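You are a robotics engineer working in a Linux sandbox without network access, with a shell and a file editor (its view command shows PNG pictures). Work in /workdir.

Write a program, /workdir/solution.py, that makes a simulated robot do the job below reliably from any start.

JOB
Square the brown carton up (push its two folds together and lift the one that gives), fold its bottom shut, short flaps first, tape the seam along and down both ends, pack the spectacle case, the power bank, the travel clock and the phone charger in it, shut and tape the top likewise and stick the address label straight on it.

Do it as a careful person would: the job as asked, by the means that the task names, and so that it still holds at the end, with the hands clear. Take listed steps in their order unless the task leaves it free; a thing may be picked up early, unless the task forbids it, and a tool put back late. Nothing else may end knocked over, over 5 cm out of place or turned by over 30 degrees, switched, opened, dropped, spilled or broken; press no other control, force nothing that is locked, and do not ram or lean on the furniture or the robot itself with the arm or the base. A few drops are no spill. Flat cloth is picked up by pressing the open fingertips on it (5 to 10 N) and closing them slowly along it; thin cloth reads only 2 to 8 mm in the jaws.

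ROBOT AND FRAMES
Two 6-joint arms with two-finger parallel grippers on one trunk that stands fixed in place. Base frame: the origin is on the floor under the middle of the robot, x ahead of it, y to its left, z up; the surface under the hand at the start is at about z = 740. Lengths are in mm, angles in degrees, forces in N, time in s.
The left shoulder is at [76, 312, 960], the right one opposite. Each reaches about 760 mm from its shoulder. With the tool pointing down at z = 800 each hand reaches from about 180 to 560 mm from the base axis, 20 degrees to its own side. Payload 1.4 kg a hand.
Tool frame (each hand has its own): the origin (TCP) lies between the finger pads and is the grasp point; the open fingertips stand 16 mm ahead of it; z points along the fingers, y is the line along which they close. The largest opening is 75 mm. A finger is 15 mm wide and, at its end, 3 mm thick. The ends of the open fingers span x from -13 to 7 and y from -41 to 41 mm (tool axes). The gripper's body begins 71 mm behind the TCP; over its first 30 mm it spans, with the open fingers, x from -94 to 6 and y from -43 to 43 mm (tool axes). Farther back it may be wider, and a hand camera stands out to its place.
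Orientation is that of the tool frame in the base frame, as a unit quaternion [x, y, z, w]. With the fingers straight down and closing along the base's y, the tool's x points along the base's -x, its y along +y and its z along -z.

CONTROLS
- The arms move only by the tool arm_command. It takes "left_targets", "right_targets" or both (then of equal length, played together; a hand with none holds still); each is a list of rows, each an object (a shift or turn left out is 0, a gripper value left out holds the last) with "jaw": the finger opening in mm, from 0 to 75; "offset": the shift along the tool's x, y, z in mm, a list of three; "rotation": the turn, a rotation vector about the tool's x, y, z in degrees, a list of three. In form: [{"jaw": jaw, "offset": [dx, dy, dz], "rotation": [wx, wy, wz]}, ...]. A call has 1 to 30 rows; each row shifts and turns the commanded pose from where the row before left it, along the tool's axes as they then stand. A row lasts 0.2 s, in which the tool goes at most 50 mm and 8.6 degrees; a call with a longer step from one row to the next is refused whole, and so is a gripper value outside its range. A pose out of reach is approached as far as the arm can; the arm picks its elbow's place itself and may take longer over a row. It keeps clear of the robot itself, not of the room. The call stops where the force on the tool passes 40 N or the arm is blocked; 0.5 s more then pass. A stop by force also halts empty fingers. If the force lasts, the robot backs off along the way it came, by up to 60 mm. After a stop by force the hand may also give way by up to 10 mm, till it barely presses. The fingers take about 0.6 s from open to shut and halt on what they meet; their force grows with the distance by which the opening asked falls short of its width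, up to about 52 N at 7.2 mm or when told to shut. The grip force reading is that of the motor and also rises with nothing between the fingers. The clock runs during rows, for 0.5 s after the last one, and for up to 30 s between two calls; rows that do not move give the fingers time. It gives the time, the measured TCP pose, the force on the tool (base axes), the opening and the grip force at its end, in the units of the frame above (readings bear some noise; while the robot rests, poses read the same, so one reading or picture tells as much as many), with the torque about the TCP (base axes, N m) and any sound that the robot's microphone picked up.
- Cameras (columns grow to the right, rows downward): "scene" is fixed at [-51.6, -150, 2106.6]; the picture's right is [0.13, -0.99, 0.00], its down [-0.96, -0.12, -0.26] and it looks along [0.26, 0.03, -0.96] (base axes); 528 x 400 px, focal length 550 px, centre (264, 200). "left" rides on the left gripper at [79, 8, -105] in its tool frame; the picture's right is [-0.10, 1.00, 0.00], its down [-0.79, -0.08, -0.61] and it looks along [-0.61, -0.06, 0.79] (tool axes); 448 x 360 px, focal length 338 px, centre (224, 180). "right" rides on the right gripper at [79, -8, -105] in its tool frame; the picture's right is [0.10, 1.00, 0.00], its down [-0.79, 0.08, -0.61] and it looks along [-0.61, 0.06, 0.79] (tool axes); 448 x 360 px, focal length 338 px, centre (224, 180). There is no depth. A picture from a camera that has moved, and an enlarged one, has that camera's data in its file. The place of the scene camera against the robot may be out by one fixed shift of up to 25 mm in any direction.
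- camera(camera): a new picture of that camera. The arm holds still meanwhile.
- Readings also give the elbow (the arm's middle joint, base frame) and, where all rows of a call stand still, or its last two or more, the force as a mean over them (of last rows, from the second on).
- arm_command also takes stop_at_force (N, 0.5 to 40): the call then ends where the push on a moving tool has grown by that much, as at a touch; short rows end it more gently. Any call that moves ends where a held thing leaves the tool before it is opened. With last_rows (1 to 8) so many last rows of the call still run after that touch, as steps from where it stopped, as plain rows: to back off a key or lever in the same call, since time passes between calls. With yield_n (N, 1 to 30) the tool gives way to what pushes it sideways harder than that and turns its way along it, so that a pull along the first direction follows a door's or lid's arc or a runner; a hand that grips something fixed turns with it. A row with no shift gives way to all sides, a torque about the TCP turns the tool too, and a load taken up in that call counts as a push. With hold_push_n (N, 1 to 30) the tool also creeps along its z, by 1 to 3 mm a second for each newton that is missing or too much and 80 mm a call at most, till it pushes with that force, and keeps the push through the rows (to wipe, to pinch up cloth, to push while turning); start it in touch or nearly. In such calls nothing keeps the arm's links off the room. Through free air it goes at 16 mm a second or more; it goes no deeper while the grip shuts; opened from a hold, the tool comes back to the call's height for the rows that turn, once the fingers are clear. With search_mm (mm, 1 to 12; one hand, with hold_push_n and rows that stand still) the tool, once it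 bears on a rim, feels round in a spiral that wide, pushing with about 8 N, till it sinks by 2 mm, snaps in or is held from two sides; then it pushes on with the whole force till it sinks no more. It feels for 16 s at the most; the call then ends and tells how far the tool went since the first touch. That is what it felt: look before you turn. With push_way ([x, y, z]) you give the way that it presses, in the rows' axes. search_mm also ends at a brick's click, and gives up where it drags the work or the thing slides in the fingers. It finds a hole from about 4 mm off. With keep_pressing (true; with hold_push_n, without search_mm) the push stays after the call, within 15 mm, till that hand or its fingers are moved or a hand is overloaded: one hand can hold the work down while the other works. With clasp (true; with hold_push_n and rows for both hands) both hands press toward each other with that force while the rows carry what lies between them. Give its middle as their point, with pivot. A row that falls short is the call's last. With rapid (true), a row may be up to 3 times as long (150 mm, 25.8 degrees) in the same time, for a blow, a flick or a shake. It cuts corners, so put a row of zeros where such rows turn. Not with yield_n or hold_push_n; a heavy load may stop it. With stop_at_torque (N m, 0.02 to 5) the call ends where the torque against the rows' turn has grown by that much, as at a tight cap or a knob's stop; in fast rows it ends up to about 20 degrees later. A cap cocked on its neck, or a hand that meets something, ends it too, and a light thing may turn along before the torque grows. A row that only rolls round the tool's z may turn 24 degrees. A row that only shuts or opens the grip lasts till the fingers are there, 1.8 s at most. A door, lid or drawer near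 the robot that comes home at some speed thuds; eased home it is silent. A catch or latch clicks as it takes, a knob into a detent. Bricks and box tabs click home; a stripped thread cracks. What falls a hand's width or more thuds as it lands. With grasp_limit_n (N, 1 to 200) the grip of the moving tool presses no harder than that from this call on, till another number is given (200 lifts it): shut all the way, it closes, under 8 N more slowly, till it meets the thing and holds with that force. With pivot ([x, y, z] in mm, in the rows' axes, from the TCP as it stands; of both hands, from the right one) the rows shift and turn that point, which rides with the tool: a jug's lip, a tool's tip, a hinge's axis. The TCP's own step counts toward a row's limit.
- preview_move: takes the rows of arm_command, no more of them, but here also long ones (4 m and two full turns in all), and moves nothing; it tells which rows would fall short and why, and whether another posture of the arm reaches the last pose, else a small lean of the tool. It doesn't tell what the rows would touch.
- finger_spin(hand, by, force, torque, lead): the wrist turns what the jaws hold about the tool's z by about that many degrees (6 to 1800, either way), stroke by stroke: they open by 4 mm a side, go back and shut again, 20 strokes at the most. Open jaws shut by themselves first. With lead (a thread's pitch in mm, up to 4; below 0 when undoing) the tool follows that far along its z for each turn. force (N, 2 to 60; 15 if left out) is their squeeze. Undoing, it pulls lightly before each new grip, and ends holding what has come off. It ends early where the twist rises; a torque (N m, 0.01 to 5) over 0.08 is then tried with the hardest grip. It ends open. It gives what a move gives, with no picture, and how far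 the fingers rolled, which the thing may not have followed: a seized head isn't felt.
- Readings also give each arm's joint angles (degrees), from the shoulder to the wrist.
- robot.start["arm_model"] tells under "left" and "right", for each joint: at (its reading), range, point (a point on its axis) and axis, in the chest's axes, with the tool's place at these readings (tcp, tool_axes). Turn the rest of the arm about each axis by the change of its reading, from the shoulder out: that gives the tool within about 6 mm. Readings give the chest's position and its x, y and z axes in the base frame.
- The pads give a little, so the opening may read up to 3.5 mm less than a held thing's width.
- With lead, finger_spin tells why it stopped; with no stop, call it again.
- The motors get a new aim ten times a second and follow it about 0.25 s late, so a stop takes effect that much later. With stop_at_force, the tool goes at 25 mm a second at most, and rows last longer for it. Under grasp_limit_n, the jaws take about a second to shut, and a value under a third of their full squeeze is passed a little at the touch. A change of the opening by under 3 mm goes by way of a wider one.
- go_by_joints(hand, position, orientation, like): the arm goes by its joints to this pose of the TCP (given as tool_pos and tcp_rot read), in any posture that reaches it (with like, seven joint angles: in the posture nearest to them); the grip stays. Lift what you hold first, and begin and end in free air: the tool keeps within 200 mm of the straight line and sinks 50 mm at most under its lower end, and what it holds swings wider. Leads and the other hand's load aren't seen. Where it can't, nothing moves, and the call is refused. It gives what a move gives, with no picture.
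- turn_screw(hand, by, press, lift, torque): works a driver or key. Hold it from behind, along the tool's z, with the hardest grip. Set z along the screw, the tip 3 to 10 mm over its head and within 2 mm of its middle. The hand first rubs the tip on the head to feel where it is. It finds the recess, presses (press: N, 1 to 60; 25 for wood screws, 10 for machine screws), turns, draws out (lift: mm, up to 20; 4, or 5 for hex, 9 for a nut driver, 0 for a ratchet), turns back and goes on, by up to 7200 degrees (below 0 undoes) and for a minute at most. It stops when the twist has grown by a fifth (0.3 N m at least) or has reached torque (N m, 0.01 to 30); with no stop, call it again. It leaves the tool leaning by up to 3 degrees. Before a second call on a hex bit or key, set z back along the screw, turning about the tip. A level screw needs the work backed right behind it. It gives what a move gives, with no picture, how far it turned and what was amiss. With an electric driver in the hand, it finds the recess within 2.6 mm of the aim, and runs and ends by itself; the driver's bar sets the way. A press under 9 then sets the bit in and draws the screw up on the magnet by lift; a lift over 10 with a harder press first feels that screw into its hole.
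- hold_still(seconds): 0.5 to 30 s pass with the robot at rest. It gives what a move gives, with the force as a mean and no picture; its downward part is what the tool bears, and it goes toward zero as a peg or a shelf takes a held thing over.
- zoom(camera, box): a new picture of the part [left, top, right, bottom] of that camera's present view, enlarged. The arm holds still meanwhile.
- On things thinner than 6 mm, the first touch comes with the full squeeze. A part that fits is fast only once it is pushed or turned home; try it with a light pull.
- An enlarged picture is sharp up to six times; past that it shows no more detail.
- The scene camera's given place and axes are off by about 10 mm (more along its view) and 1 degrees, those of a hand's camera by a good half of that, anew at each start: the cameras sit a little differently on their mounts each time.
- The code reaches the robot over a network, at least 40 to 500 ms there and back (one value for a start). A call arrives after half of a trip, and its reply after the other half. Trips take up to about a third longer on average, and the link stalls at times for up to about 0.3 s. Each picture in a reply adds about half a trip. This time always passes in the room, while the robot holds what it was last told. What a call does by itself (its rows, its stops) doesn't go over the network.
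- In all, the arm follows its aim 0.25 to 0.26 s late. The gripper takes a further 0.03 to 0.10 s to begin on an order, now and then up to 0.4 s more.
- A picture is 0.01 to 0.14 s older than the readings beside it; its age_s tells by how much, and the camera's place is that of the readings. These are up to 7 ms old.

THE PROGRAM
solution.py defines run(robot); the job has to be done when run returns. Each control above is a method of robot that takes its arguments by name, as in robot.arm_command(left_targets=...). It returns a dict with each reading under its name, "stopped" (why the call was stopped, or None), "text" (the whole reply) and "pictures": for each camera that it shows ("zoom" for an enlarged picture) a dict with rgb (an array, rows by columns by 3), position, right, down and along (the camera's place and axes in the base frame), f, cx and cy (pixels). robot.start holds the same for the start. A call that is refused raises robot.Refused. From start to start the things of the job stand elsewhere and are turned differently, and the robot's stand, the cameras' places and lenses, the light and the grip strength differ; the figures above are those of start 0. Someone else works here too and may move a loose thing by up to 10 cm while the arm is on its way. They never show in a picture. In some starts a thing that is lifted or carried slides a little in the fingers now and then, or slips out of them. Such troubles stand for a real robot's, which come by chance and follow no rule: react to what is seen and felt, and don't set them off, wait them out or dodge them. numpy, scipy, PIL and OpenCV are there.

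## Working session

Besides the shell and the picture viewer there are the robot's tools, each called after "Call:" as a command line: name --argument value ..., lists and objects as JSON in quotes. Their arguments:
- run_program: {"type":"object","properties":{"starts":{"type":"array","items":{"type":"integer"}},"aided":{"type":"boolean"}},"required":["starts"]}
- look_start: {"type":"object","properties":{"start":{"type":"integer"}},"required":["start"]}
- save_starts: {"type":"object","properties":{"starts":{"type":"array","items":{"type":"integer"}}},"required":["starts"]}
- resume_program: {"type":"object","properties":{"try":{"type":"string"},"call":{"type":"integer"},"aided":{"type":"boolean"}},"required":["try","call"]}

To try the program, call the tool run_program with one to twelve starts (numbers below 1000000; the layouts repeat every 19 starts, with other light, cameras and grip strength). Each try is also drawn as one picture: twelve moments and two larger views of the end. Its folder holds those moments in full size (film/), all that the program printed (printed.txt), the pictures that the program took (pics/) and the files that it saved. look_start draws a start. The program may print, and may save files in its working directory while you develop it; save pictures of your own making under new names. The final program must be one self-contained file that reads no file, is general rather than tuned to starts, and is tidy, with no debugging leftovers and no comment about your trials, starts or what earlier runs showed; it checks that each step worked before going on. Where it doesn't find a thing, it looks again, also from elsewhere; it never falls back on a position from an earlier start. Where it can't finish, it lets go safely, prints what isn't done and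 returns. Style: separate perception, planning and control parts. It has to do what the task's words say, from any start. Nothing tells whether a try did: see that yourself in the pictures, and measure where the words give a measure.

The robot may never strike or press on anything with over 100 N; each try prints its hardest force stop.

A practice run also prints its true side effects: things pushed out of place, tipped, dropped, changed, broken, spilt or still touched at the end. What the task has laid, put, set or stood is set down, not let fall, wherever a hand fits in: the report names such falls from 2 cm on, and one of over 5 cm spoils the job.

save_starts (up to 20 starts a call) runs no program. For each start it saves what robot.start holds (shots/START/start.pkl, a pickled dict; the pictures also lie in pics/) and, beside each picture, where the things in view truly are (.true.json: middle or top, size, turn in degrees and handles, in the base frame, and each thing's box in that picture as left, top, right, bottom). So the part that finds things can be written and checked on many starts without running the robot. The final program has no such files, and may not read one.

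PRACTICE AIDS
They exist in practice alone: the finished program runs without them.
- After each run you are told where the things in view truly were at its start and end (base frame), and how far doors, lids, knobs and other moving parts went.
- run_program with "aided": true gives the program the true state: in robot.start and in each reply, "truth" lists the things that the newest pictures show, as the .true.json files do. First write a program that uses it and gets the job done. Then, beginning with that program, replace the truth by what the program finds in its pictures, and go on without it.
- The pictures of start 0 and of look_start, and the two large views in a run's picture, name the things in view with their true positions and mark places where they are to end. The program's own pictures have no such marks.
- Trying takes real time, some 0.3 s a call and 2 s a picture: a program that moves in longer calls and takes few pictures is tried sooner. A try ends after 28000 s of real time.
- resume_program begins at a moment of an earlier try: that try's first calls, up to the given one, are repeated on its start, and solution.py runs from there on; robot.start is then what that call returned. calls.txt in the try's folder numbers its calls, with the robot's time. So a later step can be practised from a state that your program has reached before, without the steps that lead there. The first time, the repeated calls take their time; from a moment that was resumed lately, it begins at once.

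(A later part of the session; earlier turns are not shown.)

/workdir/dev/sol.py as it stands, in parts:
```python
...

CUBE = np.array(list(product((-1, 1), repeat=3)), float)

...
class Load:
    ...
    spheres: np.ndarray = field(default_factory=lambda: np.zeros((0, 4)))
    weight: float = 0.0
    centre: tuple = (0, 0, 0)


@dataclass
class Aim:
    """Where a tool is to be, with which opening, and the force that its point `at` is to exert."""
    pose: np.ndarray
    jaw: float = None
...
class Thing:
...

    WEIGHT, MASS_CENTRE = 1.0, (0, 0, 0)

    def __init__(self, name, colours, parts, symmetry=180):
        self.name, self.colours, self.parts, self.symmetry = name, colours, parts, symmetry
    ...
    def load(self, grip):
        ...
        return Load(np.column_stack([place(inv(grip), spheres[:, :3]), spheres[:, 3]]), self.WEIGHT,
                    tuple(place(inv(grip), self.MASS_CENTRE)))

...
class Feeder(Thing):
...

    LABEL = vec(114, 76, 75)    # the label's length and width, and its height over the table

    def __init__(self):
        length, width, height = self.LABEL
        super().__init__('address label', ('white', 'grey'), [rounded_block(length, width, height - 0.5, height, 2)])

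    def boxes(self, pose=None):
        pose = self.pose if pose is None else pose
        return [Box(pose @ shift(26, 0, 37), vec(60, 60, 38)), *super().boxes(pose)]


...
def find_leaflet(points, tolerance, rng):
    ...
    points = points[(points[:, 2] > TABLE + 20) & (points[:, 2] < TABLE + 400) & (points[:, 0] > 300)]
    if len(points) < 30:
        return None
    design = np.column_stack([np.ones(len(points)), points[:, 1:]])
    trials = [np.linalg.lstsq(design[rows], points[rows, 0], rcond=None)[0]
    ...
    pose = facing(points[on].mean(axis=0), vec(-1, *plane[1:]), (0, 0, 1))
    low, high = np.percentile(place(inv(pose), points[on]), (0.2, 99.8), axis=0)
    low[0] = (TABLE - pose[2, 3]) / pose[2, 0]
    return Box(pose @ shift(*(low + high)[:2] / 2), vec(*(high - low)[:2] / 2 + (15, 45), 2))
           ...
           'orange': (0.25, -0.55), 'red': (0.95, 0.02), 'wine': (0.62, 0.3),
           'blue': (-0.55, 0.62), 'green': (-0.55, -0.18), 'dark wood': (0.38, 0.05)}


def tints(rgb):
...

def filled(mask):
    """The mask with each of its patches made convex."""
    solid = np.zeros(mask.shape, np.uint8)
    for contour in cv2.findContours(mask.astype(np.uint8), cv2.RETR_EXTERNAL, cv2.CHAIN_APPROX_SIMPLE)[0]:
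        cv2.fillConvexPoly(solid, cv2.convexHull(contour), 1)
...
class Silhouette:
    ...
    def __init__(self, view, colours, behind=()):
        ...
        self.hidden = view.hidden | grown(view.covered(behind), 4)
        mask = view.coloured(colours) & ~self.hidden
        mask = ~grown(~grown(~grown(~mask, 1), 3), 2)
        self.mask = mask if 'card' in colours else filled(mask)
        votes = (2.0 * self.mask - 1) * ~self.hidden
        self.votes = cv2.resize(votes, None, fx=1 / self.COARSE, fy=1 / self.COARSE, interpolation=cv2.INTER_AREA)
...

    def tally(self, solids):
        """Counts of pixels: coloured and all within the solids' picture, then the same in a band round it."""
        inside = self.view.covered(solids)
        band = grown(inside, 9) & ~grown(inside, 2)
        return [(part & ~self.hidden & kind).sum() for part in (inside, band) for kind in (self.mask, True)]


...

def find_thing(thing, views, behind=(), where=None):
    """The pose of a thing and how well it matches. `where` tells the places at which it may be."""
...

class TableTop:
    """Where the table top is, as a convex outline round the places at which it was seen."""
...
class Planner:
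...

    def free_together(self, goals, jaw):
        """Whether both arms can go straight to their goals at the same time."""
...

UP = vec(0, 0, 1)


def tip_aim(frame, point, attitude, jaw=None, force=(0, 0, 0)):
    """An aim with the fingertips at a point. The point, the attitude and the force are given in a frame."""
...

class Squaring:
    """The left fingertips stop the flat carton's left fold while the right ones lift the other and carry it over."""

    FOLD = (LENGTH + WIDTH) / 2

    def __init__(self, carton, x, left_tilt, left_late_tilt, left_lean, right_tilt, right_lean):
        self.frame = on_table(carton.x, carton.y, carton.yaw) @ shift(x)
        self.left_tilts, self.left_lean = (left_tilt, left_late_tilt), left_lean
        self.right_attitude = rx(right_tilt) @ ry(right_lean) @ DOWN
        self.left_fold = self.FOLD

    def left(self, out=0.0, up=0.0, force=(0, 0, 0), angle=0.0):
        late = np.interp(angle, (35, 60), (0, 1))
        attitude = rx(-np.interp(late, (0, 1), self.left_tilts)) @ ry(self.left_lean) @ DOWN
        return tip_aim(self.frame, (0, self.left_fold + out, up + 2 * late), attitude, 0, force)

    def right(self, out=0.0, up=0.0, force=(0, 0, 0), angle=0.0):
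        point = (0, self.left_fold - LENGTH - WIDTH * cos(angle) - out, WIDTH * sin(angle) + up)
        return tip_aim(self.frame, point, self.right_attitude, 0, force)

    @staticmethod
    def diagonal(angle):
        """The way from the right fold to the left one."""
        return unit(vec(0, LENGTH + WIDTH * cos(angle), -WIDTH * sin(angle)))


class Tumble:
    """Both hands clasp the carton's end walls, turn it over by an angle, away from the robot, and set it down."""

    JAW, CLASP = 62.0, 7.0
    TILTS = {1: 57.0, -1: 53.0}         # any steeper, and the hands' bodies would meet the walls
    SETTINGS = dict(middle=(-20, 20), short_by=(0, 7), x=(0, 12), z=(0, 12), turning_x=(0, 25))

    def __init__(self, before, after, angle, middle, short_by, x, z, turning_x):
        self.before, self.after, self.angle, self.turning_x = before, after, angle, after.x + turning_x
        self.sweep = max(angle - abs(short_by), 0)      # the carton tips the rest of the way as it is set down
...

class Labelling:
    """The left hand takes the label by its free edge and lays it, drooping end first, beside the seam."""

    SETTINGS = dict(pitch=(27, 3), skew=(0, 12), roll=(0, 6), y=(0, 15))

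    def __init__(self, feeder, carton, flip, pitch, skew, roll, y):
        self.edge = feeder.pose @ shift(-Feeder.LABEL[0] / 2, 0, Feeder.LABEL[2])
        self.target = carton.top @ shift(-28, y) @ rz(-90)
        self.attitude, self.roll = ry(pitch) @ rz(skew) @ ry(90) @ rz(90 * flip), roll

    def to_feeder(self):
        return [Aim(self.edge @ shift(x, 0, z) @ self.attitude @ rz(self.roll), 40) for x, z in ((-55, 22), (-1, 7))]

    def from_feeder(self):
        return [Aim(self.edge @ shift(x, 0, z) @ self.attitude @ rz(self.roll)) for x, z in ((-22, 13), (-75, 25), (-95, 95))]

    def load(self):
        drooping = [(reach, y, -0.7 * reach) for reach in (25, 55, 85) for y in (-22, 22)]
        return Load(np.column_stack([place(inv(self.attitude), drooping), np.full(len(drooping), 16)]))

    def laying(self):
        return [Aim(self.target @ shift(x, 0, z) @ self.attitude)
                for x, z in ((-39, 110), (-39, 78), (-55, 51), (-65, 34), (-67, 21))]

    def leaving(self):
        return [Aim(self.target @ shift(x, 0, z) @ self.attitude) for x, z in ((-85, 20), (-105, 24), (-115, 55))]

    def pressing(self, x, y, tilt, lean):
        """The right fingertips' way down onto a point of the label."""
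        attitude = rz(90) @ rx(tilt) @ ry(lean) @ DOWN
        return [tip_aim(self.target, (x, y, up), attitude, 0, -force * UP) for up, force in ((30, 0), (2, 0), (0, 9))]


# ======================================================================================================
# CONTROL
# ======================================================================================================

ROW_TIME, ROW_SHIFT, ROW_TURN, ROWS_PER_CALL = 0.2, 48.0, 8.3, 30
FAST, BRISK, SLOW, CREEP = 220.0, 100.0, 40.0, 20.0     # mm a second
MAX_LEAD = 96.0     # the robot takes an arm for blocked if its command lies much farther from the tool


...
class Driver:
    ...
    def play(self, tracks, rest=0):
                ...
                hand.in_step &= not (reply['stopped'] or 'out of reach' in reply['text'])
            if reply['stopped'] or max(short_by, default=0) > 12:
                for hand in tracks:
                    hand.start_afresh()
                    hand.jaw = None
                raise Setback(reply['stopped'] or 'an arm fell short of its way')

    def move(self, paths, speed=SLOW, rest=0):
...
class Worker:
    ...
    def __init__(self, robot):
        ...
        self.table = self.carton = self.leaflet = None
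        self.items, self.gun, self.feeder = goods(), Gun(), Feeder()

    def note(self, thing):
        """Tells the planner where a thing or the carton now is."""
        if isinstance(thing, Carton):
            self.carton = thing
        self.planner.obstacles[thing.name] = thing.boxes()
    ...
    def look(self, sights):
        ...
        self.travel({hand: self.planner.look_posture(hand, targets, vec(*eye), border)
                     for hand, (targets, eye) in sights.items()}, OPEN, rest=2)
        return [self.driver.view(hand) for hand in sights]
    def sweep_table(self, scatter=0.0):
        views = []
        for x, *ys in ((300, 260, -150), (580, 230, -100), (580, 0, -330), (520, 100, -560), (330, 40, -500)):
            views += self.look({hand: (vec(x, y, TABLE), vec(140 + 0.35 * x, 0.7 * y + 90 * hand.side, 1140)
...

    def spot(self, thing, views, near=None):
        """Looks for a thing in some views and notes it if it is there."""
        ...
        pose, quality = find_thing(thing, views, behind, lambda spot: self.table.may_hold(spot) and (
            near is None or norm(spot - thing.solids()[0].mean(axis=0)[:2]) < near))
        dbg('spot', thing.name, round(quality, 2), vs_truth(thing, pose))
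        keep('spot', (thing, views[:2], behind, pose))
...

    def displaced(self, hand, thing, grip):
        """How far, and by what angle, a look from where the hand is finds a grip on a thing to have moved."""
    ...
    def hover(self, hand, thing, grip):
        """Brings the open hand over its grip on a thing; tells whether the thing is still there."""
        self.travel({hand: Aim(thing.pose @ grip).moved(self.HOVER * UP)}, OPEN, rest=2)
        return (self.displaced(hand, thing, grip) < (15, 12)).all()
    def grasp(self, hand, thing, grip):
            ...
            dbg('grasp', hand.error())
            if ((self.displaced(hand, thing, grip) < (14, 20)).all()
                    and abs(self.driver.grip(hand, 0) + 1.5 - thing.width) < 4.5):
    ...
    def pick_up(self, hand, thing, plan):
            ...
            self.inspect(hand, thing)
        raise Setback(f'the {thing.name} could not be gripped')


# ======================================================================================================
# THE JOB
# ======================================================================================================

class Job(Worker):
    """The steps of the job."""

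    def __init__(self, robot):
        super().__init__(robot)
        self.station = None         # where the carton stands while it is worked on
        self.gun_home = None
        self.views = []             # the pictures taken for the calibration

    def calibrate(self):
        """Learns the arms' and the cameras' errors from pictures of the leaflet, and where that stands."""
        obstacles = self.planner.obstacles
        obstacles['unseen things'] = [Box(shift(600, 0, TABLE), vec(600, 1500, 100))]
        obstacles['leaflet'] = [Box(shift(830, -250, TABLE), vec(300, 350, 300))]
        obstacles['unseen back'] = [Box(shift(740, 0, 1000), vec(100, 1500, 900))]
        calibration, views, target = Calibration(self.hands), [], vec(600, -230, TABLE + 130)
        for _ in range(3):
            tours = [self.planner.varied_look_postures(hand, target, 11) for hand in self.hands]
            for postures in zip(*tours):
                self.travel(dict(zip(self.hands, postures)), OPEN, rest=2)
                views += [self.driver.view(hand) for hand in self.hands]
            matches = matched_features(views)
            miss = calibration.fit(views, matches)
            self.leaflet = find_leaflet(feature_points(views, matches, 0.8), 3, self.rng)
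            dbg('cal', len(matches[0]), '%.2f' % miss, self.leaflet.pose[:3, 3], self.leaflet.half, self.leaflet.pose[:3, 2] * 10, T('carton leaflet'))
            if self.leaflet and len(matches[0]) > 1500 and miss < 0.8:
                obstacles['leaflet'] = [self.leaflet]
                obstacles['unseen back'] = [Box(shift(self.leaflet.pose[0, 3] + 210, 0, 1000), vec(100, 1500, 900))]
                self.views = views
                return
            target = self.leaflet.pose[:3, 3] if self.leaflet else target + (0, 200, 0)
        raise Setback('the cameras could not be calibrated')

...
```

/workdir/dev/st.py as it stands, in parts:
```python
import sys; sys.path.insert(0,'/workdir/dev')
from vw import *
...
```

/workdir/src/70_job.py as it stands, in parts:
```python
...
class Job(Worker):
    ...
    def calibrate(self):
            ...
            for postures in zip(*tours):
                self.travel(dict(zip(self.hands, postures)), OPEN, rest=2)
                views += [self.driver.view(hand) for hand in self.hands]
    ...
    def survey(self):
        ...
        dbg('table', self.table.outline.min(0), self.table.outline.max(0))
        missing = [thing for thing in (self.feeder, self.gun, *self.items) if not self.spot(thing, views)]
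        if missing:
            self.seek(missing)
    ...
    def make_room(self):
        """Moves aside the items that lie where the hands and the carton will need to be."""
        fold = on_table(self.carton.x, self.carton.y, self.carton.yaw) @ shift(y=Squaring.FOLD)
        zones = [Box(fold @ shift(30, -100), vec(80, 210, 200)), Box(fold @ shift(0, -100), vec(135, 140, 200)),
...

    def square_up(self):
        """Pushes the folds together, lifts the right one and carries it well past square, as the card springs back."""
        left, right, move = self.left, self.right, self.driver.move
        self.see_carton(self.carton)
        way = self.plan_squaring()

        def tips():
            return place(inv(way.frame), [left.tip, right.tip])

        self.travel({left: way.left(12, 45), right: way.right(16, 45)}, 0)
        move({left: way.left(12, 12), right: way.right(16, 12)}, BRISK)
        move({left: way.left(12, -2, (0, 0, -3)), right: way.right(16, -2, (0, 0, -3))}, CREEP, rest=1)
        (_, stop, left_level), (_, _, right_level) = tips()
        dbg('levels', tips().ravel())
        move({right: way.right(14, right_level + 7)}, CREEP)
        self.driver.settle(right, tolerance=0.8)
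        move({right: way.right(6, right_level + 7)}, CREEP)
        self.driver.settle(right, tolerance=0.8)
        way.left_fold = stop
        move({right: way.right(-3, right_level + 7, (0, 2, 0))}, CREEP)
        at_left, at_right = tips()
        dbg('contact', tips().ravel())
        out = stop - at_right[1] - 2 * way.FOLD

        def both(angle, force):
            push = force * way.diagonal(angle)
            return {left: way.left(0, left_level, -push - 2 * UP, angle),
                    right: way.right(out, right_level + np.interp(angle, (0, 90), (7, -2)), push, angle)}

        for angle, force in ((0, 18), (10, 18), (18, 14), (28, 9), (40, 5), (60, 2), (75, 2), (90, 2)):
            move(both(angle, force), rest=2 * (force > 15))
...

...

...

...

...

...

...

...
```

View /workdir/v/a.png

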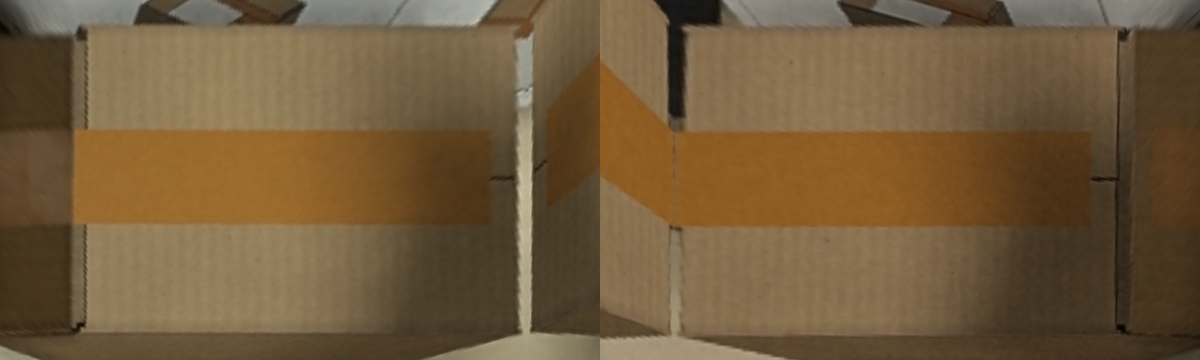

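```bash
cd /workdir && python3 dev/mont.py a 2 1 runs/089_start9/z_left.png runs/089_start9/z_right.png
```

```text
(360, 896, 3)
```

View /workdir/v/a.png

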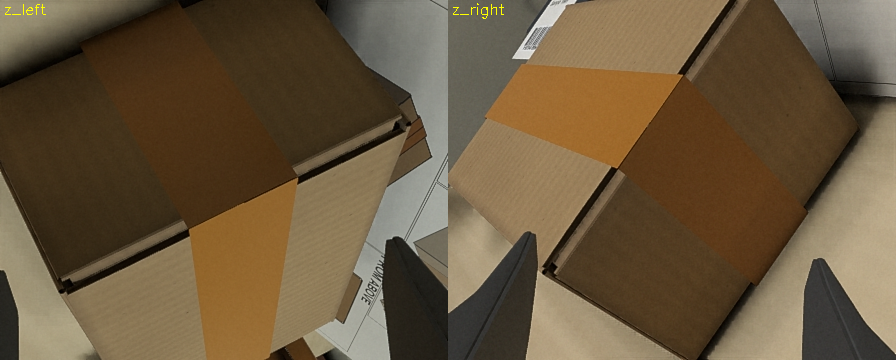

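```bash
cd /workdir && cp -r src dev/src_092 && cat > /tmp/e.py <<'EOF'
import sys; sys.path.insert(0,'/workdir/dev')
from ed import *
# ---- perception
rep('''    low, high = np.percentile(place(inv(pose), points[on]), (0.2, 99.8), axis=0)
''','''    low, high = np.percentile(place(inv(pose), points[on & (points[:, 2] > TABLE + 95)]), (0.2, 99.8), axis=0)
''')
rep('''    if len(points) < 30:
        return None
''','''    if np.sum(points[:, 2] > TABLE + 95) < 100:
        return None
''')
rep('''def filled(mask):
    """The mask with each of its patches made convex."""
    solid = np.zeros(mask.shape, np.uint8)
''','''def patches_with(mask, seeds):
    """Those patches of a mask that hold some of the seed pixels."""
    count, labels = cv2.connectedComponents(mask.astype(np.uint8))
    return mask & (np.bincount(labels[seeds], minlength=count) > 12)[labels]


def filled(mask):
    """The mask with each of its patches made convex."""
    solid = np.zeros(mask.shape, np.uint8)
''')
rep('''        mask = view.coloured(colours) & ~self.hidden
''','''        mask = view.coloured(colours) & ~self.hidden
        if colours[0] in UNDER_GLARE:
            mask = patches_with(mask | view.coloured(UNDER_GLARE[colours[0]]) & ~self.hidden, mask)
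''')
rep(''''dark wood': (0.38, 0.05)}
''',''''dark wood': (0.38, 0.05)}
UNDER_GLARE = {'blue': ('white',), 'red': ('wine',)}    # what a lamp's reflection turns a colour into
''')
rep('''    def tally(self, solids):
        """Counts of pixels: coloured and all within the solids' picture, then the same in a band round it."""
        inside = self.view.covered(solids)
        band = grown(inside, 9) & ~grown(inside, 2)
        return [(part & ~self.hidden & kind).sum() for part in (inside, band) for kind in (self.mask, True)]
''','''    def tally(self, solids, mask=None):
        """Counts of pixels: coloured and all within the solids' picture, then the same in a band round it."""
        inside = self.view.covered(solids)
        band = grown(inside, 9) & ~grown(inside, 2)
        return [(part & ~self.hidden & kind).sum() for part in (inside, band)
                for kind in (self.mask if mask is None else mask, True)]
''')
fn('find_thing','''
def setting_quality(silhouettes, solids, colours):
    """1 where a good part of what lies round the solids has certain colours."""
    _, _, coloured, band = np.sum([one.tally(solids, one.view.coloured(colours)) for one in silhouettes], axis=0)
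    return min(coloured / (0.2 * band + 1), 1)


def find_thing(thing, views, behind=(), where=None, doubt=30):
    """The pose of a thing and how well it matches. `where` tells the places at which it may be, and `doubt` how
    far its pose as known so far may be out if it has not been moved."""
    silhouettes = [Silhouette(view, thing.colours, behind) for view in views]
    main = thing.parts[0]
    spots = np.vstack([silhouette.blobs(TABLE + main[:, 2].mean(), np.ptp(main, axis=0)[:2].prod())
                       for silhouette in silhouettes])
    spots = [spot for number, spot in enumerate(spots)
             if (where is None or where(spot)) and not (norm(spots[:number] - spot, axis=1) < 8).any()]

    def pose_for(values):
        return on_table(*values) @ shift(*-main.mean(axis=0)[:2])

    def solids_for(values):
        return thing.solids(pose_for(values))

    def seeing(values):
        return [one for one in silhouettes if max(one.view.shows(part).mean() for part in solids_for(values)) > 0.25]

    def fitted(start, spread):
        values = fit_outline(seeing(start), solids_for, start, (spread,) * 3)
        quality = match_quality(seeing(start), solids_for(values))
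        return values, quality * (setting_quality(seeing(start), solids_for(values), thing.SET_IN) if thing.SET_IN else 1)

    matches = [(None, 0.0)]
    known = None if thing.pose is None else vec(*thing.solids()[0].mean(axis=0)[:2], heading(thing.pose))
    if known is not None and seeing(known):
        values, quality = fitted(known, doubt)
        matches.append((pose_for(values), quality * (1.2 if abs(values[2] - known[2]) < 15 else 1)))
    nearly_square = thing.size[0] < 1.3 * thing.size[1] and thing.symmetry > 90
    for spot in spots:
        witnesses = seeing((*spot, 0))
        start = max((vec(*spot, yaw) for yaw in range(-thing.symmetry // 2, thing.symmetry // 2, 10)),
                    key=lambda values: sum(one.overlap(solids_for(values)) for one in witnesses))
        for turned in filter(seeing, [start, start + (0, 0, 90)][:1 + nearly_square]):
            values, quality = fitted(turned, 30)
            if all(any((view.covered([part]) & ~view.hidden).sum() > 300 for view in views) for part in solids_for(values)):
                matches.append((pose_for(values), quality))
    return max(matches, key=lambda match: match[1])
''')
rep('''    WEIGHT, MASS_CENTRE = 1.0, (0, 0, 0)
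''','''    WEIGHT, MASS_CENTRE = 1.0, (0, 0, 0)
    SET_IN = ()         # the colours that must be seen round it
''')
rep('''    LABEL = vec(114, 76, 75)    # the label's length and width, and its height over the table
''','''    LABEL = vec(114, 76, 75)    # the label's length and width, and its height over the table
    SET_IN = ('black',)
''')
rep('''class TableTop:''','''def taped_share(views, carton):
    """The share of the seam, and of its ends down the walls, that is seen to be yellower than the card beside it."""
    edge = LENGTH / 2 + CARD
    path = [(y, 0, 0, 1) for y in np.linspace(8 - edge, edge - 8, 22)]
    path += [(side * edge, z, side, 0) for side in (1, -1) for z in (-16, -24, -32)]
    points = place(carton.top, [[(x, y, z) for x in (-7, 7, -48, 48)] for y, z, _, _ in path])
    normals = np.array([along(carton.top, 0, *facing_way) for _, _, *facing_way in path])
    seen, taped = np.zeros(len(path), bool), np.zeros(len(path), bool)
    for view in views:
        tint = tints(sampled(cv2.blur(view.rgb, (3, 3)), view.pixels(points)))
        yellow = tint[..., 0] - tint[..., 1]
        shown = view.shows(points).all(axis=1) & ((unit(view.pose[:3, 3] - points[:, 0]) * normals).sum(axis=1) > 0.25)
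        seen |= shown
        taped |= shown & (yellow[:, :2].min(axis=1) - yellow[:, 2:].mean(axis=1) > 0.12)
    return taped.sum() / max(seen.sum(), 1)


def seen_share(views, thing):
    """The largest share of a thing's picture, at its known pose, that one of the views shows in its colours."""
    colours = (*thing.colours, *UNDER_GLARE.get(thing.colours[0], ()))
    parts = [(view, view.covered(thing.solids())) for view in views]
    return max((filled(view.coloured(colours) & part) & ~view.hidden).sum() / (part.sum() + 100) for view, part in parts)


class TableTop:''')
EOF
python3 /tmp/e.py && cat > dev/t_survey.py <<'EOF'
import glob
sol._H.log=sys.stdout
seen={}
for f in sorted(glob.glob('runs/*/k_*survey.pkl')): seen[f.split('start')[1].split('/')[0]]=f
for s,f in seen.items():
    (views,leaf),truth=sol._load(f)
    for v in views: v._kinds=None
    if leaf.half[1]>260: leaf.pose[1,3]=truth['carton leaflet']['centre'][1]; leaf.half[1]=215
    sol._H.truth=truth; o=[]
    try:
      tb=TableTop(views,leaf.pose[0,3]+20); done=[]; G=goods()
      for th in (Gun(),*G[:3],Feeder(),G[3]):
        behind=[leaf.corners()]*('red' not in th.colours)
        if 'white' in th.colours: behind+=[b.corners() for t in done for b in t.boxes()]
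        p,q=find_thing(th,views,behind,tb.may_hold); th.pose=p
        if 'gun' not in th.name and q>.45: done.append(th)
        o.append('%.2f %s'%(q,vs_truth(th,p).split('err')[-1]))
    except Exception as e: o.append(repr(e))
    print(s,' | '.join(o))
EOF
./build.sh && dev/py < dev/t_survey.py; dev/py <<'EOF'
for f in sorted(glob.glob('runs/08[23]_start9/k_*carton.pkl'))+sorted(glob.glob('runs/07[56]_start9/k_*carton.pkl')):
    (e,views,l,found),truth=sol._load(f); print(f[5:], np.round(found.flaps), round(taped_share(views,found),2))
EOF
```

```text
9 0.85  4.4,1.7/-0.9 | 0.92  1.0,-0.7/0.6 | 0.89  0.2,1.5/0.5 | 0.89  0.4,1.6/0.3 | 0.72  0.6,2.3/0.4 | 0.88  1.0,-4.1/0.8
0 0.86  -2.4,2.1/-2.4 | 0.93  -0.5,-2.6/-0.1 | 0.91  -0.1,-4.3/1.0 | 0.80  0.9,-1.5/0.8 | 0.64  0.6,-1.4/0.0 | 0.94  -10.0,2.3/2.1
12 0.79  -1.0,4.4/2.6 | 0.89  -0.2,2.2/-0.3 | 0.87  -0.0,4.1/-0.4 | 0.81  -0.2,2.1/-0.3 | 0.72  -4.1,-2.4/0.2 | 0.84  1.5,-5.6/7.8
5 0.82  -3.6,3.1/-1.9 | 0.86  2.8,1.3/-1.2 | 0.84  -0.1,-0.0/1.5 | 0.85  1.9,1.4/-1.1 | 0.72  2.5,-0.9/-0.6 | 0.82  -0.4,-8.5/-0.4
16 0.90  -2.0,2.3/-1.2 | 0.92  -3.3,-4.9/0.7 | 0.86  -0.5,-5.3/-0.3 | 0.79  -1.2,-2.4/0.9 | 0.79  -1.3,-2.8/0.4 | 0.91  -9.9,-8.5/-0.0
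082_start9/k_0409_carton.pkl [0. 0. 0. 0.] 0.57
082_start9/k_0425_carton.pkl [ 1. -1. 88. 88.] 0.21
082_start9/k_0442_carton.pkl [54. 51. 88. 88.] 0.0
082_start9/k_0450_carton.pkl [90. 90. 90. 90.] 0.0
083_start9/k_0491_carton.pkl [90. 90. 90. 90.] 0.79
083_start9/k_0517_carton.pkl [90. 90. 90. 90.] 0.32
075_start9/k_0221_carton.pkl [90. 90. 90. 90.] 0.88
076_start9/k_0232_carton.pkl [0. 0. 0. 0.] 0.0
076_start9/k_0243_carton.pkl [0. 0. 0. 0.] 0.25
```

```bash
cd /workdir && cat > /tmp/e.py <<'EOF'
import sys; sys.path.insert(0,'/workdir/dev')
from ed import *
# ---- models
rep('''    weight: float = 0.0
    centre: tuple = (0, 0, 0)
''','''    weight: float = 0.0
    centre: tuple = (0, 0, 0)
    thing: object = None
    grip: np.ndarray = None     # the tool's pose in the thing's frame

    def __bool__(self):
        return len(self.spheres) > 0
''')
rep('''tuple(place(inv(grip), self.MASS_CENTRE)))''','''tuple(place(inv(grip), self.MASS_CENTRE)), self, grip)''')
rep('''    def __init__(self):
        length, width, height = self.LABEL
        super().__init__('address label', ('white', 'grey'), [rounded_block(length, width, height - 0.5, height, 2)])
''','''    def __init__(self):
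        super().__init__('address label', ('white', 'grey'), self.label_at(self.LABEL[2]).parts)

    @classmethod
    def label_at(cls, height):
        """The label by itself, lying flat at a height over the table."""
        return Thing('label', ('white', 'grey'), [rounded_block(*cls.LABEL[:2], height - 0.5, height, 2)])
''')
# ---- planning
rep('''    def free_together(self, goals, jaw):''','''    def way_out(self, arm):
        """A straight shift of the tool, upward if it can be, that takes the arm away from what it is close to."""
        ways = unit(np.vstack([UP, -arm.pose[:3, 2], UP + self.rng.normal(size=(80, 3))]))
        joints = arm.solve(np.array([[shift(*reach * way) @ arm.pose for reach in (8, 20, 40, 65)] for way in ways]))
        merits = (np.minimum(self.gap(arm, joints), 25).sum(axis=1) + 40 * ways[:, 2]
                  + 20 * np.minimum(arm.margin(joints).min(axis=1) - 3, 0))
        return 65 * ways[merits.argmax()]

    def free_together(self, goals, jaw):''')
rep('''UP = vec(0, 0, 1)


def tip_aim''','''def tip_aim''')
rep('''CUBE = np.array(''','''UP = vec(0, 0, 1)
CUBE = np.array(''')
fn('Squaring','''
class Squaring:
    """The left fingertips stop the carton's left fold while the right ones lift the other and carry it over."""

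    FOLD = (LENGTH + WIDTH) / 2
    ANGLES, FORCES = (0, 10, 18, 28, 40, 60, 75, 90), (18, 18, 16, 14, 11, 6, 4, 3)

    def __init__(self, carton, x, left_tilt, left_late_tilt, left_lean, right_tilt, right_lean):
        self.carton, self.x = carton, x
        self.first_angle = carton.corner if carton.corner > 7 else 0.0
        self.frame = on_table(carton.x, carton.y, carton.yaw) @ shift(x)
        self.left_tilts, self.left_lean = (left_tilt, left_late_tilt), left_lean
        self.right_attitude = rx(right_tilt) @ ry(right_lean) @ DOWN
        self.left_fold = (LENGTH + WIDTH * cos(self.first_angle)) / 2

    def left(self, out=0.0, up=0.0, force=(0, 0, 0), angle=0.0):
        late = np.interp(angle, (35, 60), (0, 1))
        attitude = rx(-np.interp(late, (0, 1), self.left_tilts)) @ ry(self.left_lean) @ DOWN
        return tip_aim(self.frame, (0, self.left_fold + out, up + 2 * late), attitude, 0, force)

    def right(self, out=0.0, up=0.0, force=(0, 0, 0), angle=0.0):
        point = (0, self.left_fold - LENGTH - WIDTH * cos(angle) - out, WIDTH * sin(angle) + up)
        return tip_aim(self.frame, point, self.right_attitude, 0, force)

    def push(self, angle):
        """The force along the line from the right fold to the left one. With less, the whole carton would rise."""
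        return np.interp(angle, self.ANGLES, self.FORCES) * unit(vec(0, LENGTH + WIDTH * cos(angle), -WIDTH * sin(angle)))

    def stages(self):
        return [self.first_angle] + [angle for angle in self.ANGLES if angle > self.first_angle + 3]

    def opened_to(self, corner):
        x, y, _ = place(self.frame, (-self.x, self.left_fold - 5 - (LENGTH + WIDTH * cos(corner)) / 2, 0))
        return replace(self.carton, x=x, y=y, corner=corner)
''')
# ---- control
fn('Slipped','')
rep('''FAST, BRISK, SLOW, CREEP = 220.0, 100.0, 40.0, 20.0     # mm a second
''','''FAST, BRISK, SLOW, CREEP = 220.0, 100.0, 40.0, 20.0     # mm a second
STEADYING = 9       # rows of rest after a swing, till the camera stands where the readings say
''')
rep('''            if reply['stopped'] or max(short_by, default=0) > 12:
                for hand in tracks:
                    hand.start_afresh()
                    hand.jaw = None
''','''            if reply['stopped'] or max(short_by, default=0) > 12:
                for hand in tracks:
                    hand.start_afresh()
                for hand in self.hands:
                    hand.jaw, hand.in_step = None, False
''')
rep('''        self.items, self.gun, self.feeder = goods(), Gun(), Feeder()
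''','''        self.items, self.gun, self.feeder = goods(), Gun(), Feeder()
        self.carton_views = []      # the pictures in which the carton was last found
        self.possible = []          # other states that the carton may be in if the present step fails
        self.lost = []              # things that have to be looked for
        self.failures = 0           # how often the present step has failed
''')
rep('''for hand, (targets, eye) in sights.items()}, OPEN, rest=2)''','''for hand, (targets, eye) in sights.items()}, OPEN, rest=STEADYING)''')
rep('''self.travel(dict(zip(self.hands, postures)), OPEN, rest=2)''','''self.travel(dict(zip(self.hands, postures)), OPEN, rest=STEADYING)''')
rep('''.moved(self.HOVER * UP)}, OPEN, rest=2)''','''.moved(self.HOVER * UP)}, OPEN, rest=STEADYING)''')
rep('''((300, 260, -150), (580, 230, -100), (580, 0, -330), (520, 100, -560), (330, 40, -500))''','''((290, 280, -150), (580, 230, -100), (580, 0, -330), (480, 120, -560), (290, 0, -550), (240, 130, -350))''')
rep('''    def spot(self, thing, views, near=None):''','''    def spot(self, thing, views, near=None, doubt=30):''')
rep('''[:2]) < near))
        dbg''','''[:2]) < near), doubt)
        dbg''')
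fn('see_carton','''
    def see_carton(self, expected, loose=(), hands=None, others=()):
        """Finds the carton about as it is expected, or in one of some other states. Looks from further places
        if it matches badly."""
        self.note(expected)
        self.planner.obstacles['carton'] += [box for other in others for box in other.boxes()]
        frame, self.carton_views = on_table(expected.x, expected.y, expected.yaw), []
        corners = np.vstack([box.corners() for box in self.planner.obstacles['carton']])
        for scatter in (0, 50, 70):
            sights = {hand: (corners[hand.side * (corners[:, 1] - expected.y) > -150],
                             place(frame, (-150, 260 * hand.side, 380 + 0.45 * np.ptp(corners[:, 2])))
                             + scatter * self.rng.normal(size=3))
                      for hand in hands or self.hands if not hand.load}
            self.carton_views += self.look(sights)
            found, quality = max((find_carton(state, self.carton_views, loose, 60 + scatter) for state in (expected, *others)),
                                 key=lambda match: match[1])
            dbg('carton', '%.2f' % quality, carton_vs_truth(found))
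            keep('carton', (expected, self.carton_views, loose, found))
            if quality > 0.55:
                self.note(found)
                self.possible = []
                return
        raise Setback('the carton is not as it should be')
''')
fn('displaced','''
    def displaced(self, hand, thing, grip, doubt=30):
        """How far, and by what angle, a look from where the hand is finds a grip on a thing to have moved."""
        before = thing.pose
        if not self.spot(thing, [self.driver.view(hand)], 130, doubt):
            return vec(np.inf, np.inf)
        turned = heading(inv(before) @ thing.pose)
        thing.pose = thing.pose @ rz(wrap(turned, thing.symmetry) - turned)
        return vec(*apart(before @ grip, thing.pose @ grip))
''')
rep('''self.displaced(hand, thing, grip) < (14, 20)''','''self.displaced(hand, thing, grip, doubt=1) < (14, 20)''')
rep('''        raise Setback(f'the {thing.name} could not be gripped')
''','''        raise Setback(f'the {thing.name} could not be gripped')

    def withdraw(self):
        """Takes the force off both hands and draws them away from what they are close to."""
        self.driver.move({hand: hand.here() for hand in self.hands}, BRISK)
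        for hand in 3 * self.hands:
            if self.planner.gap(hand, hand.joints) < 18:
                self.driver.move({hand: hand.here().moved(self.planner.way_out(hand))})

    def recover(self):
        """Frees the hands, lays back what they hold and finds out anew how things stand."""
        for hand in self.hands:
            if hand.load.thing and self.driver.grip(hand, 0) < 8:
                thing, held = hand.load.thing, hand.pose @ inv(hand.load.grip)
                hand.load, thing.pose = Load(), on_table(*held[:2, 3], heading(held))
                self.lost.append(thing)
        self.withdraw()
        for hand in self.hands:
            if hand.load.thing:
                self.stand_aside(self.planner.other(hand))
                self.set_down(hand, hand.load.thing, hand.load.grip, hand.load.thing.pose)
        if self.carton:
            self.see_carton(self.carton, loose=(8,), others=self.possible)
        while self.lost:
            self.inspect(self.hands[bool(self.lost[0].pose[1, 3] < 0)], self.lost[0])
            self.lost.pop(0)

    def attempt(self, step, tries=4):
        """Does a step. After a setback it puts things in order and tries again."""
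        for self.failures in range(tries):
            try:
                if self.failures:
                    self.recover()
                return step()
            except (Setback, self.driver.robot.Refused) as setback:
                dbg('SETBACK', setback, '|', *[f'{f.name}:{f.lineno}' for f in traceback.extract_tb(setback.__traceback__)[1:5]], echo=True)
                reason = str(setback)
        raise Setback(reason)
''')
# ---- job
rep('''        missing = [thing for thing in (self.feeder, self.gun, *self.items) if not self.spot(thing, views)]
''','''        things = sorted((self.gun, self.feeder, *self.items), key=lambda thing: 'white' in thing.colours)
        missing = [thing for thing in things if not self.spot(thing, views)]
''')
fn('square_up','''
    def square_up(self):
        """Pushes the folds together, lifts the right one and carries it well past square, as the card springs back."""
        left, right, move = self.left, self.right, self.driver.move
        self.see_carton(self.carton)
        way = self.plan_squaring()
        groove = (7, 8.5, 5.5, 7)[self.failures]    # how high the right fingertips meet the fold

        def tips():
            return place(inv(way.frame), [left.tip, right.tip])

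        def at_fold(out, angle, force=(0, 0, 0)):
            return way.right(out, right_level + np.interp(angle, (0, 90), (groove, -2)), force, angle)

        self.travel({left: way.left(12, 45), right: way.right(16, 45)}, 0)
        move({left: way.left(12, 12), right: way.right(16, 12)}, BRISK)
        move({left: way.left(12, -2, (0, 0, -3)), right: way.right(16, -2, (0, 0, -3))}, CREEP, rest=1)
        (_, stop, left_level), (_, _, right_level) = tips()
        dbg('levels', tips().ravel())
        for out in (14, 6):
            move({right: at_fold(out, way.first_angle)}, CREEP)
            self.driver.settle(right, tolerance=0.8)
        way.left_fold = stop
        self.possible = [way.opened_to(corner) for corner in (2, 25, 55, 87)]
        move({right: at_fold(-3, way.first_angle, (0, 2, 0))}, CREEP)
        dbg('contact', tips().ravel())
        out = np.clip(stop - tips()[1, 1] - LENGTH - WIDTH * cos(way.first_angle), -4, 12)
        for angle in way.stages():
            push = way.push(angle)
            move({left: way.left(0, left_level, -push - 2 * UP, angle), right: at_fold(out, angle, push)}, rest=2 * (angle < 15))
            radius = norm((tips()[1] - tips()[0])[1:] + (LENGTH + 2, 0))
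            dbg(angle, radius, tips().ravel(), tr())
            if abs(radius - WIDTH) > 22:
                raise Setback('the fingers slid off the fold')

        def over(angle, force):
            return at_fold(out, angle, force * unit(vec(0, cos(angle), -sin(angle) - 2 * (angle > 136))))

        self.note(way.opened_to(87))
        move({right: over(95, 4)})
        move({left: [left.here(), left.here().moved(along(way.frame, 0, 25, 50))]})
        move({left: left.aim.moved(along(way.frame, -30, 130, 80))}, BRISK)
        move({right: [over(angle, 4 - (angle > 136)) for angle in (105, 115, 125, 135, 141, 146)]})
        dbg('over', tips().ravel(), tr())
        self.driver.wait(16)
        move({right: [over(angle, 0) for angle in (135, 125, 105, 85)]})
        move({right: right.aim.moved(along(way.frame, 0, -50, 40))})
        self.see_carton(self.carton, loose=(10,), others=self.possible[:3])
        if self.carton.corner < 78:
            raise Setback('the carton sprang back')
''')
rep('''        """Turns the carton over by an angle and sets it down at its station."""
''','''        """Turns the carton over by an angle and sets it down at its station."""
        if angle and self.carton.lying == outcome['lying']:
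            return

''')
rep('''        span = norm(self.left.tip - self.right.tip)
        dbg('span', span, self.left.error(), self.right.error(), tr())
        self.driver.move(self.both(lambda side: way.carry(side)[2:-2]), 70)
''','''        dbg('span', norm(self.left.tip - self.right.tip), self.left.error(), self.right.error(), tr())
        if abs(norm(self.left.tip - self.right.tip) - way.SPAN) > 20:
            self.driver.move(self.both(lambda side: way.carry(side)[:1] + way.approach(side)[::-1]))
            raise Setback('the hands missed the carton')
        self.possible = [way.after, self.stationed(self.carton)]
        self.driver.move(self.both(lambda side: way.carry(side)[2:-2]), 70)
''')
rep('''    JAW, CLASP = 62.0, 7.0
''','''    JAW, CLASP, SPAN = 62.0, 7.0, LENGTH + 14
''')
rep('''        self.see_carton(way.after, loose=(5,))
''','''        self.see_carton(way.after, loose=(5,), others=self.possible[1:] if angle else ())
        if self.carton.lying != way.after.lying:
            raise Setback('the carton did not turn over')
''')
fn('return_gun','''
    def return_gun(self):
        """Lays the gun back as it was found."""
        for _ in range(3):
            self.inspect(self.right, self.gun)
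            distance, angle = apart(self.gun.pose @ shift(*Gun.MASS_CENTRE), self.gun_home @ shift(*Gun.MASS_CENTRE))
            if distance < 20 and angle < 10:
                return
            self.shift_gun(lambda: self.gun_home, {})
        raise Setback('the tape gun does not stay in its place')
''')
rep('''        self.travel(self.both(way.approach), 0)
        for stage in way.STAGES:
            self.driver.move(self.both(lambda side: way.aim(side, *stage)))
            dbg(stage, self.left.error(), self.right.error(), tr())
        self.driver.wait(8)
        self.driver.move(self.both(way.leave))
        dbg('left', tr())
        self.see_carton(way.folded_to(way.RESTING), loose=(3, 15, 15))
''','''        self.travel(self.both(way.approach), 0)
        self.possible = [way.folded_to(way.RESTING)]
        for stage in way.STAGES:
            self.driver.move(self.both(lambda side: way.aim(side, *stage)))
            dbg(stage, self.left.error(), self.right.error(), tr())
        self.driver.wait(8)
        astray = max(norm(hand.error()) for hand in self.hands)
        self.driver.move(self.both(way.leave))
        dbg('left', astray, tr())
        if astray > 30:
            raise Setback('a flap did not go down')
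        self.see_carton(way.folded_to(way.RESTING), loose=(3, 15, 15))
''')
rep('''        self.see_carton(replace(self.carton, flaps=(90,) * 4), hands=[self.right])
''','''        if abs(self.left.error()[2]) > 12:
            raise Setback('the flaps do not lie flat')
        ajar = self.carton.flaps
        self.see_carton(replace(self.carton, flaps=(90,) * 4), hands=[self.right])
        self.possible = [replace(self.carton, flaps=ajar)]
''')
fn('tape','''
    def taped(self):
        dbg('taped', '%.2f' % taped_share(self.carton_views, self.carton))
        return min(self.carton.flaps) > 85 and taped_share(self.carton_views, self.carton) > 0.9

    def tape(self):
        """Lays one strip up the right wall, along the seam and down the left wall."""
        if self.taped():
            return
        self.hold_shut()
        way = self.plan_taping()
        self.pick_up(self.right, self.gun, lambda: (way.grip,))
        far, near = way.approach()
        self.travel({self.right: far}, speed=1.5 * BRISK)
        self.driver.move({self.right: near})
        self.driver.settle(self.right, tolerance=1.5)
        self.lay_strip(way)
        self.set_down(self.right, self.gun, way.grip, self.gun.pose)
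        self.see_carton(self.carton, others=self.possible)
        if not self.taped():
            raise Setback('the strip has gaps')
''')
fn('pack','''
    def in_carton(self, item):
        x, y, _ = place(inv(self.carton.pose), item.pose[:3, 3])
        return abs(x) < WIDTH / 2 and abs(y) < LENGTH / 2

    def hand_over(self, item, grip):
        """The left hand lays an item where the right one can take it by a grip."""
        def penalty(pose):
            return (self.crowding(item, pose, room=25) + self.best_side(self.right, item, pose, grip)[1]
                    + (norm(pose[:2, 3] - (320, 70)) / 60) ** 2)

        self.stand_aside(self.right)
        self.move_item(self.left, item, product(range(240, 480, 30), range(10, 170, 30)), penalty)

    def pack(self, item):
        """Sets an item down in its place in the carton."""
        if self.in_carton(item):
            return
        right, move = self.right, self.driver.move
        chosen, cost = self.planner.best(lambda yaw: {right: Packing(self.carton, item, yaw).way_in()},
                                         dict(yaw=(0, 2.5)), ignore=('carton', *Packing.SLOTS), alone=True)
        dbg('packing', item.name, chosen, cost)
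        way = Packing(self.carton, item, **chosen)

        def plan():
            if self.best_side(right, item, item.pose, way.grip)[1] > 3:
                self.hand_over(item, way.grip)
            self.stand_aside(self.left)
            return self.best_side(right, item, item.pose, way.grip)

        self.pick_up(right, item, plan)
        entry, *further = way.way_in()
        self.travel({right: entry}, speed=1.5 * BRISK, rest=3)
        self.driver.settle(right, tolerance=2)
        move({right: further}, 1.5 * SLOW)
        self.driver.settle(right, tolerance=2)
        move({right: way.aim(-5)}, 1.5 * CREEP)
        dbg('placed', right.error(), tr(item.name, 'brown carton'))
        if right.error()[2] > 16 + 8 * self.failures:
            move({right: way.way_in()[::-1]})
            raise Setback(f'the {item.name} does not go down into its place')
        right.load, item.pose = Load(), way.pose
        if self.driver.grip(right, item.width + 7) < item.width + 5.5:
            self.driver.grip(right, right.width - 1.5)      # or the fingers would wedge in the carton
        move({right: further[-1]})
        if item is self.items[0]:
            move({right: way.making_room()})
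        move({right: [further[0], entry]}, BRISK)
        dbg('out', tr(item.name, 'brown carton'))
        self.note(item)
        self.see_carton(self.carton)
        dbg('seen', '%.2f' % seen_share(self.carton_views, item))
        from_above = {right: (item.solids()[0][::5], item.pose[:3, 3] + 400 * UP)}
        if seen_share(self.carton_views, item) < 0.2 and seen_share(self.look(from_above), item) < 0.2:
            self.lost.append(item)
            raise Setback(f'the {item.name} is not seen in its place')
''')
fn('stick_label','''
    def plan_labelling(self):
        plans = []
        for flip in (-1, 1):
            def paths(**settings):
                way = Labelling(self.feeder, self.carton, flip, **settings)
                return {self.left: way.to_feeder() + way.from_feeder() + way.laying(self.carton) + way.leaving(self.carton)}

            chosen, cost = self.planner.best(paths, Labelling.SETTINGS, ignore=(self.feeder.name, 'carton'), alone=True)
            dbg('label', flip, chosen, cost)
            plans.append((Labelling(self.feeder, self.carton, flip, **chosen), cost))
        return min(plans, key=lambda plan: plan[1])[0]

    def take_label(self):
        """Peels the label off the feeder with the left hand."""
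        left, right, move = self.left, self.right, self.driver.move
        self.stand_aside(right)
        self.inspect(left, self.feeder)
        way = self.labelling = self.plan_labelling()
        first, *further = way.to_feeder()
        self.travel({left: first}, first.jaw, rest=3)
        move({left: further})
        self.driver.settle(left)
        self.driver.grip(left, 0)
        move({left: way.from_feeder()})
        dbg('taken', tr('address label'))
        view = self.driver.view(left)
        keep('label', (view, way.in_fingers(left.pose)))
        if (view.coloured(self.feeder.colours) & view.covered([way.in_fingers(left.pose)]) & ~view.hidden).sum() < 300:
            raise Setback('the label did not come off the feeder')
        left.load = way.load()

    def lay_label(self):
        """The left hand lays the label on the top, and the right one pins its far end while the left lets go."""
        left, right, move, way = self.left, self.right, self.driver.move, self.labelling
        if not left.load:
            return
        self.stand_aside(right)
        first, *further = way.laying(self.carton)
        self.travel({left: first}, speed=BRISK, rest=3)
        self.driver.settle(left)
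        move({left: further}, CREEP)
        left.load = Load()
        dbg('laid', left.error(), tr('address label', 'brown carton'))
        over, near, pressing = self.plan_pressing(way.target(self.carton), 38)
        self.travel({right: over}, 0)
        move({right: [near, pressing]})
        self.driver.grip(left, 10)
        move({left: way.leaving(self.carton)}, CREEP)
        dbg('left', left.error(), tr('address label', 'brown carton'))
        self.stand_aside(left)
        move({right: [near, over]})
        self.press_along(way.target(self.carton), (0, -38))

    def plan_pressing(self, label_pose, x):
        chosen, cost = self.planner.best(lambda **settings: {self.right: pressing_on(label_pose, x, **settings)},
                                         dict(tilt=(25, 10), lean=(-10, 15)), touching=('carton',))
        dbg('press', chosen, cost)
        return pressing_on(label_pose, x, **chosen)

    def press_along(self, label_pose, places):
        for x in places:
            over, near, pressing = self.plan_pressing(label_pose, x)
            self.travel({self.right: over}, 0)
            self.driver.move({self.right: [near, pressing]}, rest=2)
            self.driver.move({self.right: [near, over]})
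        dbg('pressed', tr('address label', 'brown carton'))

    def check_label(self):
        self.see_carton(self.carton)
        label = Feeder.label_at(self.carton.top[2, 3] - TABLE)
        label.pose = Labelling.target(self.carton) @ shift(z=-label.high[2])
        pose, quality = find_thing(label, self.carton_views, where=lambda spot: norm(spot - label.pose[:2, 3]) < 60)
        dbg('label', '%.2f' % quality, pose is not None and (place(inv(self.carton.top), pose[:3, 3]), heading(inv(label.pose) @ pose)))
        if quality < 0.45:
            raise Setback('the label is not seen on the carton')
        if abs(wrap(heading(inv(label.pose) @ pose), 180)) > 10:
            raise Setback('the label is askew')
''')
fn('Labelling','''
class Labelling:
    """The left hand takes the label by its free edge and lays it, drooping end first, beside the seam."""

    SETTINGS = dict(pitch=(27, 3), skew=(0, 12), roll=(0, 6))

    def __init__(self, feeder, carton, flip, pitch, skew, roll):
        self.edge = feeder.pose @ shift(-Feeder.LABEL[0] / 2, 0, Feeder.LABEL[2])
        self.attitude, self.roll = ry(pitch) @ rz(skew) @ ry(90) @ rz(90 * flip), roll

    @staticmethod
    def target(carton):
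        return carton.top @ shift(-28) @ rz(-90)

    def to_feeder(self):
        return [Aim(self.edge @ shift(x, 0, z) @ self.attitude @ rz(self.roll), 40) for x, z in ((-55, 22), (-1, 7))]

    def from_feeder(self):
        return [Aim(self.edge @ shift(x, 0, z) @ self.attitude @ rz(self.roll)) for x, z in ((-22, 13), (-75, 25), (-95, 95))]

    def in_fingers(self, tool):
        """The corners of the part of the held label that lies just ahead of the fingers."""
        return place(tool @ inv(self.attitude), [(reach, y, -0.6 * reach) for reach in (20, 60) for y in (-30, 30)])

    def load(self):
        drooping = [(reach, y, -0.7 * reach) for reach in (25, 55, 85) for y in (-22, 22)]
        return Load(np.column_stack([place(inv(self.attitude), drooping), np.full(len(drooping), 16)]))

    def laying(self, carton):
        return [Aim(self.target(carton) @ shift(x, 0, z) @ self.attitude)
                for x, z in ((-39, 110), (-39, 78), (-55, 51), (-65, 34), (-67, 21))]

    def leaving(self, carton):
        return [Aim(self.target(carton) @ shift(x, 0, z) @ self.attitude) for x, z in ((-85, 20), (-105, 24), (-115, 55))]


def pressing_on(label_pose, x, tilt, lean):
    """The right fingertips' way down onto a point along the label."""
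    attitude = rz(90) @ rx(tilt) @ ry(lean) @ DOWN
    return [tip_aim(label_pose, (x, 0, up), attitude, 0, -force * UP) for up, force in ((30, 0), (2, 0), (0, 9))]
''')
EOF
python3 /tmp/e.py; ls runs/083_start9/pics | tr '\n' ' ' | cut -c1-900; dev/g 083 9 'label|laid|taken|press|left \['
```

```text
529_right.json 529_right.png 533_right.json 533_right.png 544_left.json 544_left.png 567_left.json 567_left.png 568_right.json 568_right.png 571_left.json 571_left.png 594_left.json 594_left.png 595_right.json 595_right.png 598_right.json 598_right.png 606_right.json 606_right.png 
# 494 spot address label 0.7 512,124/0 err 1.6,3.6/0.4
# 494 label -1 {pitch=27.0 skew=0.0 roll=0.0 y=0.0} 0.0 
# 494 label 1 {pitch=25.0 skew=13.4 roll=-0.0 y=-7.8} 6.5 l12J6=-113
# 499 taken label 404,119,877 y-90 t39
# 503 laid [0.4 -0.5 -1.2] label 370,-115,856 y-180 t4 carton 476,-127,792 y-90 t90
# 503 press {tilt=25.0 lean=-10.0} 0.0 
# 508 left [1.7 0.3 -2.5] label 370,-113,847 y-179 t0 carton 476,-126,792 y-90 t90
# 514 pressed label 371,-113,845 y-179 t0 carton 476,-126,792 y-90 t90
```

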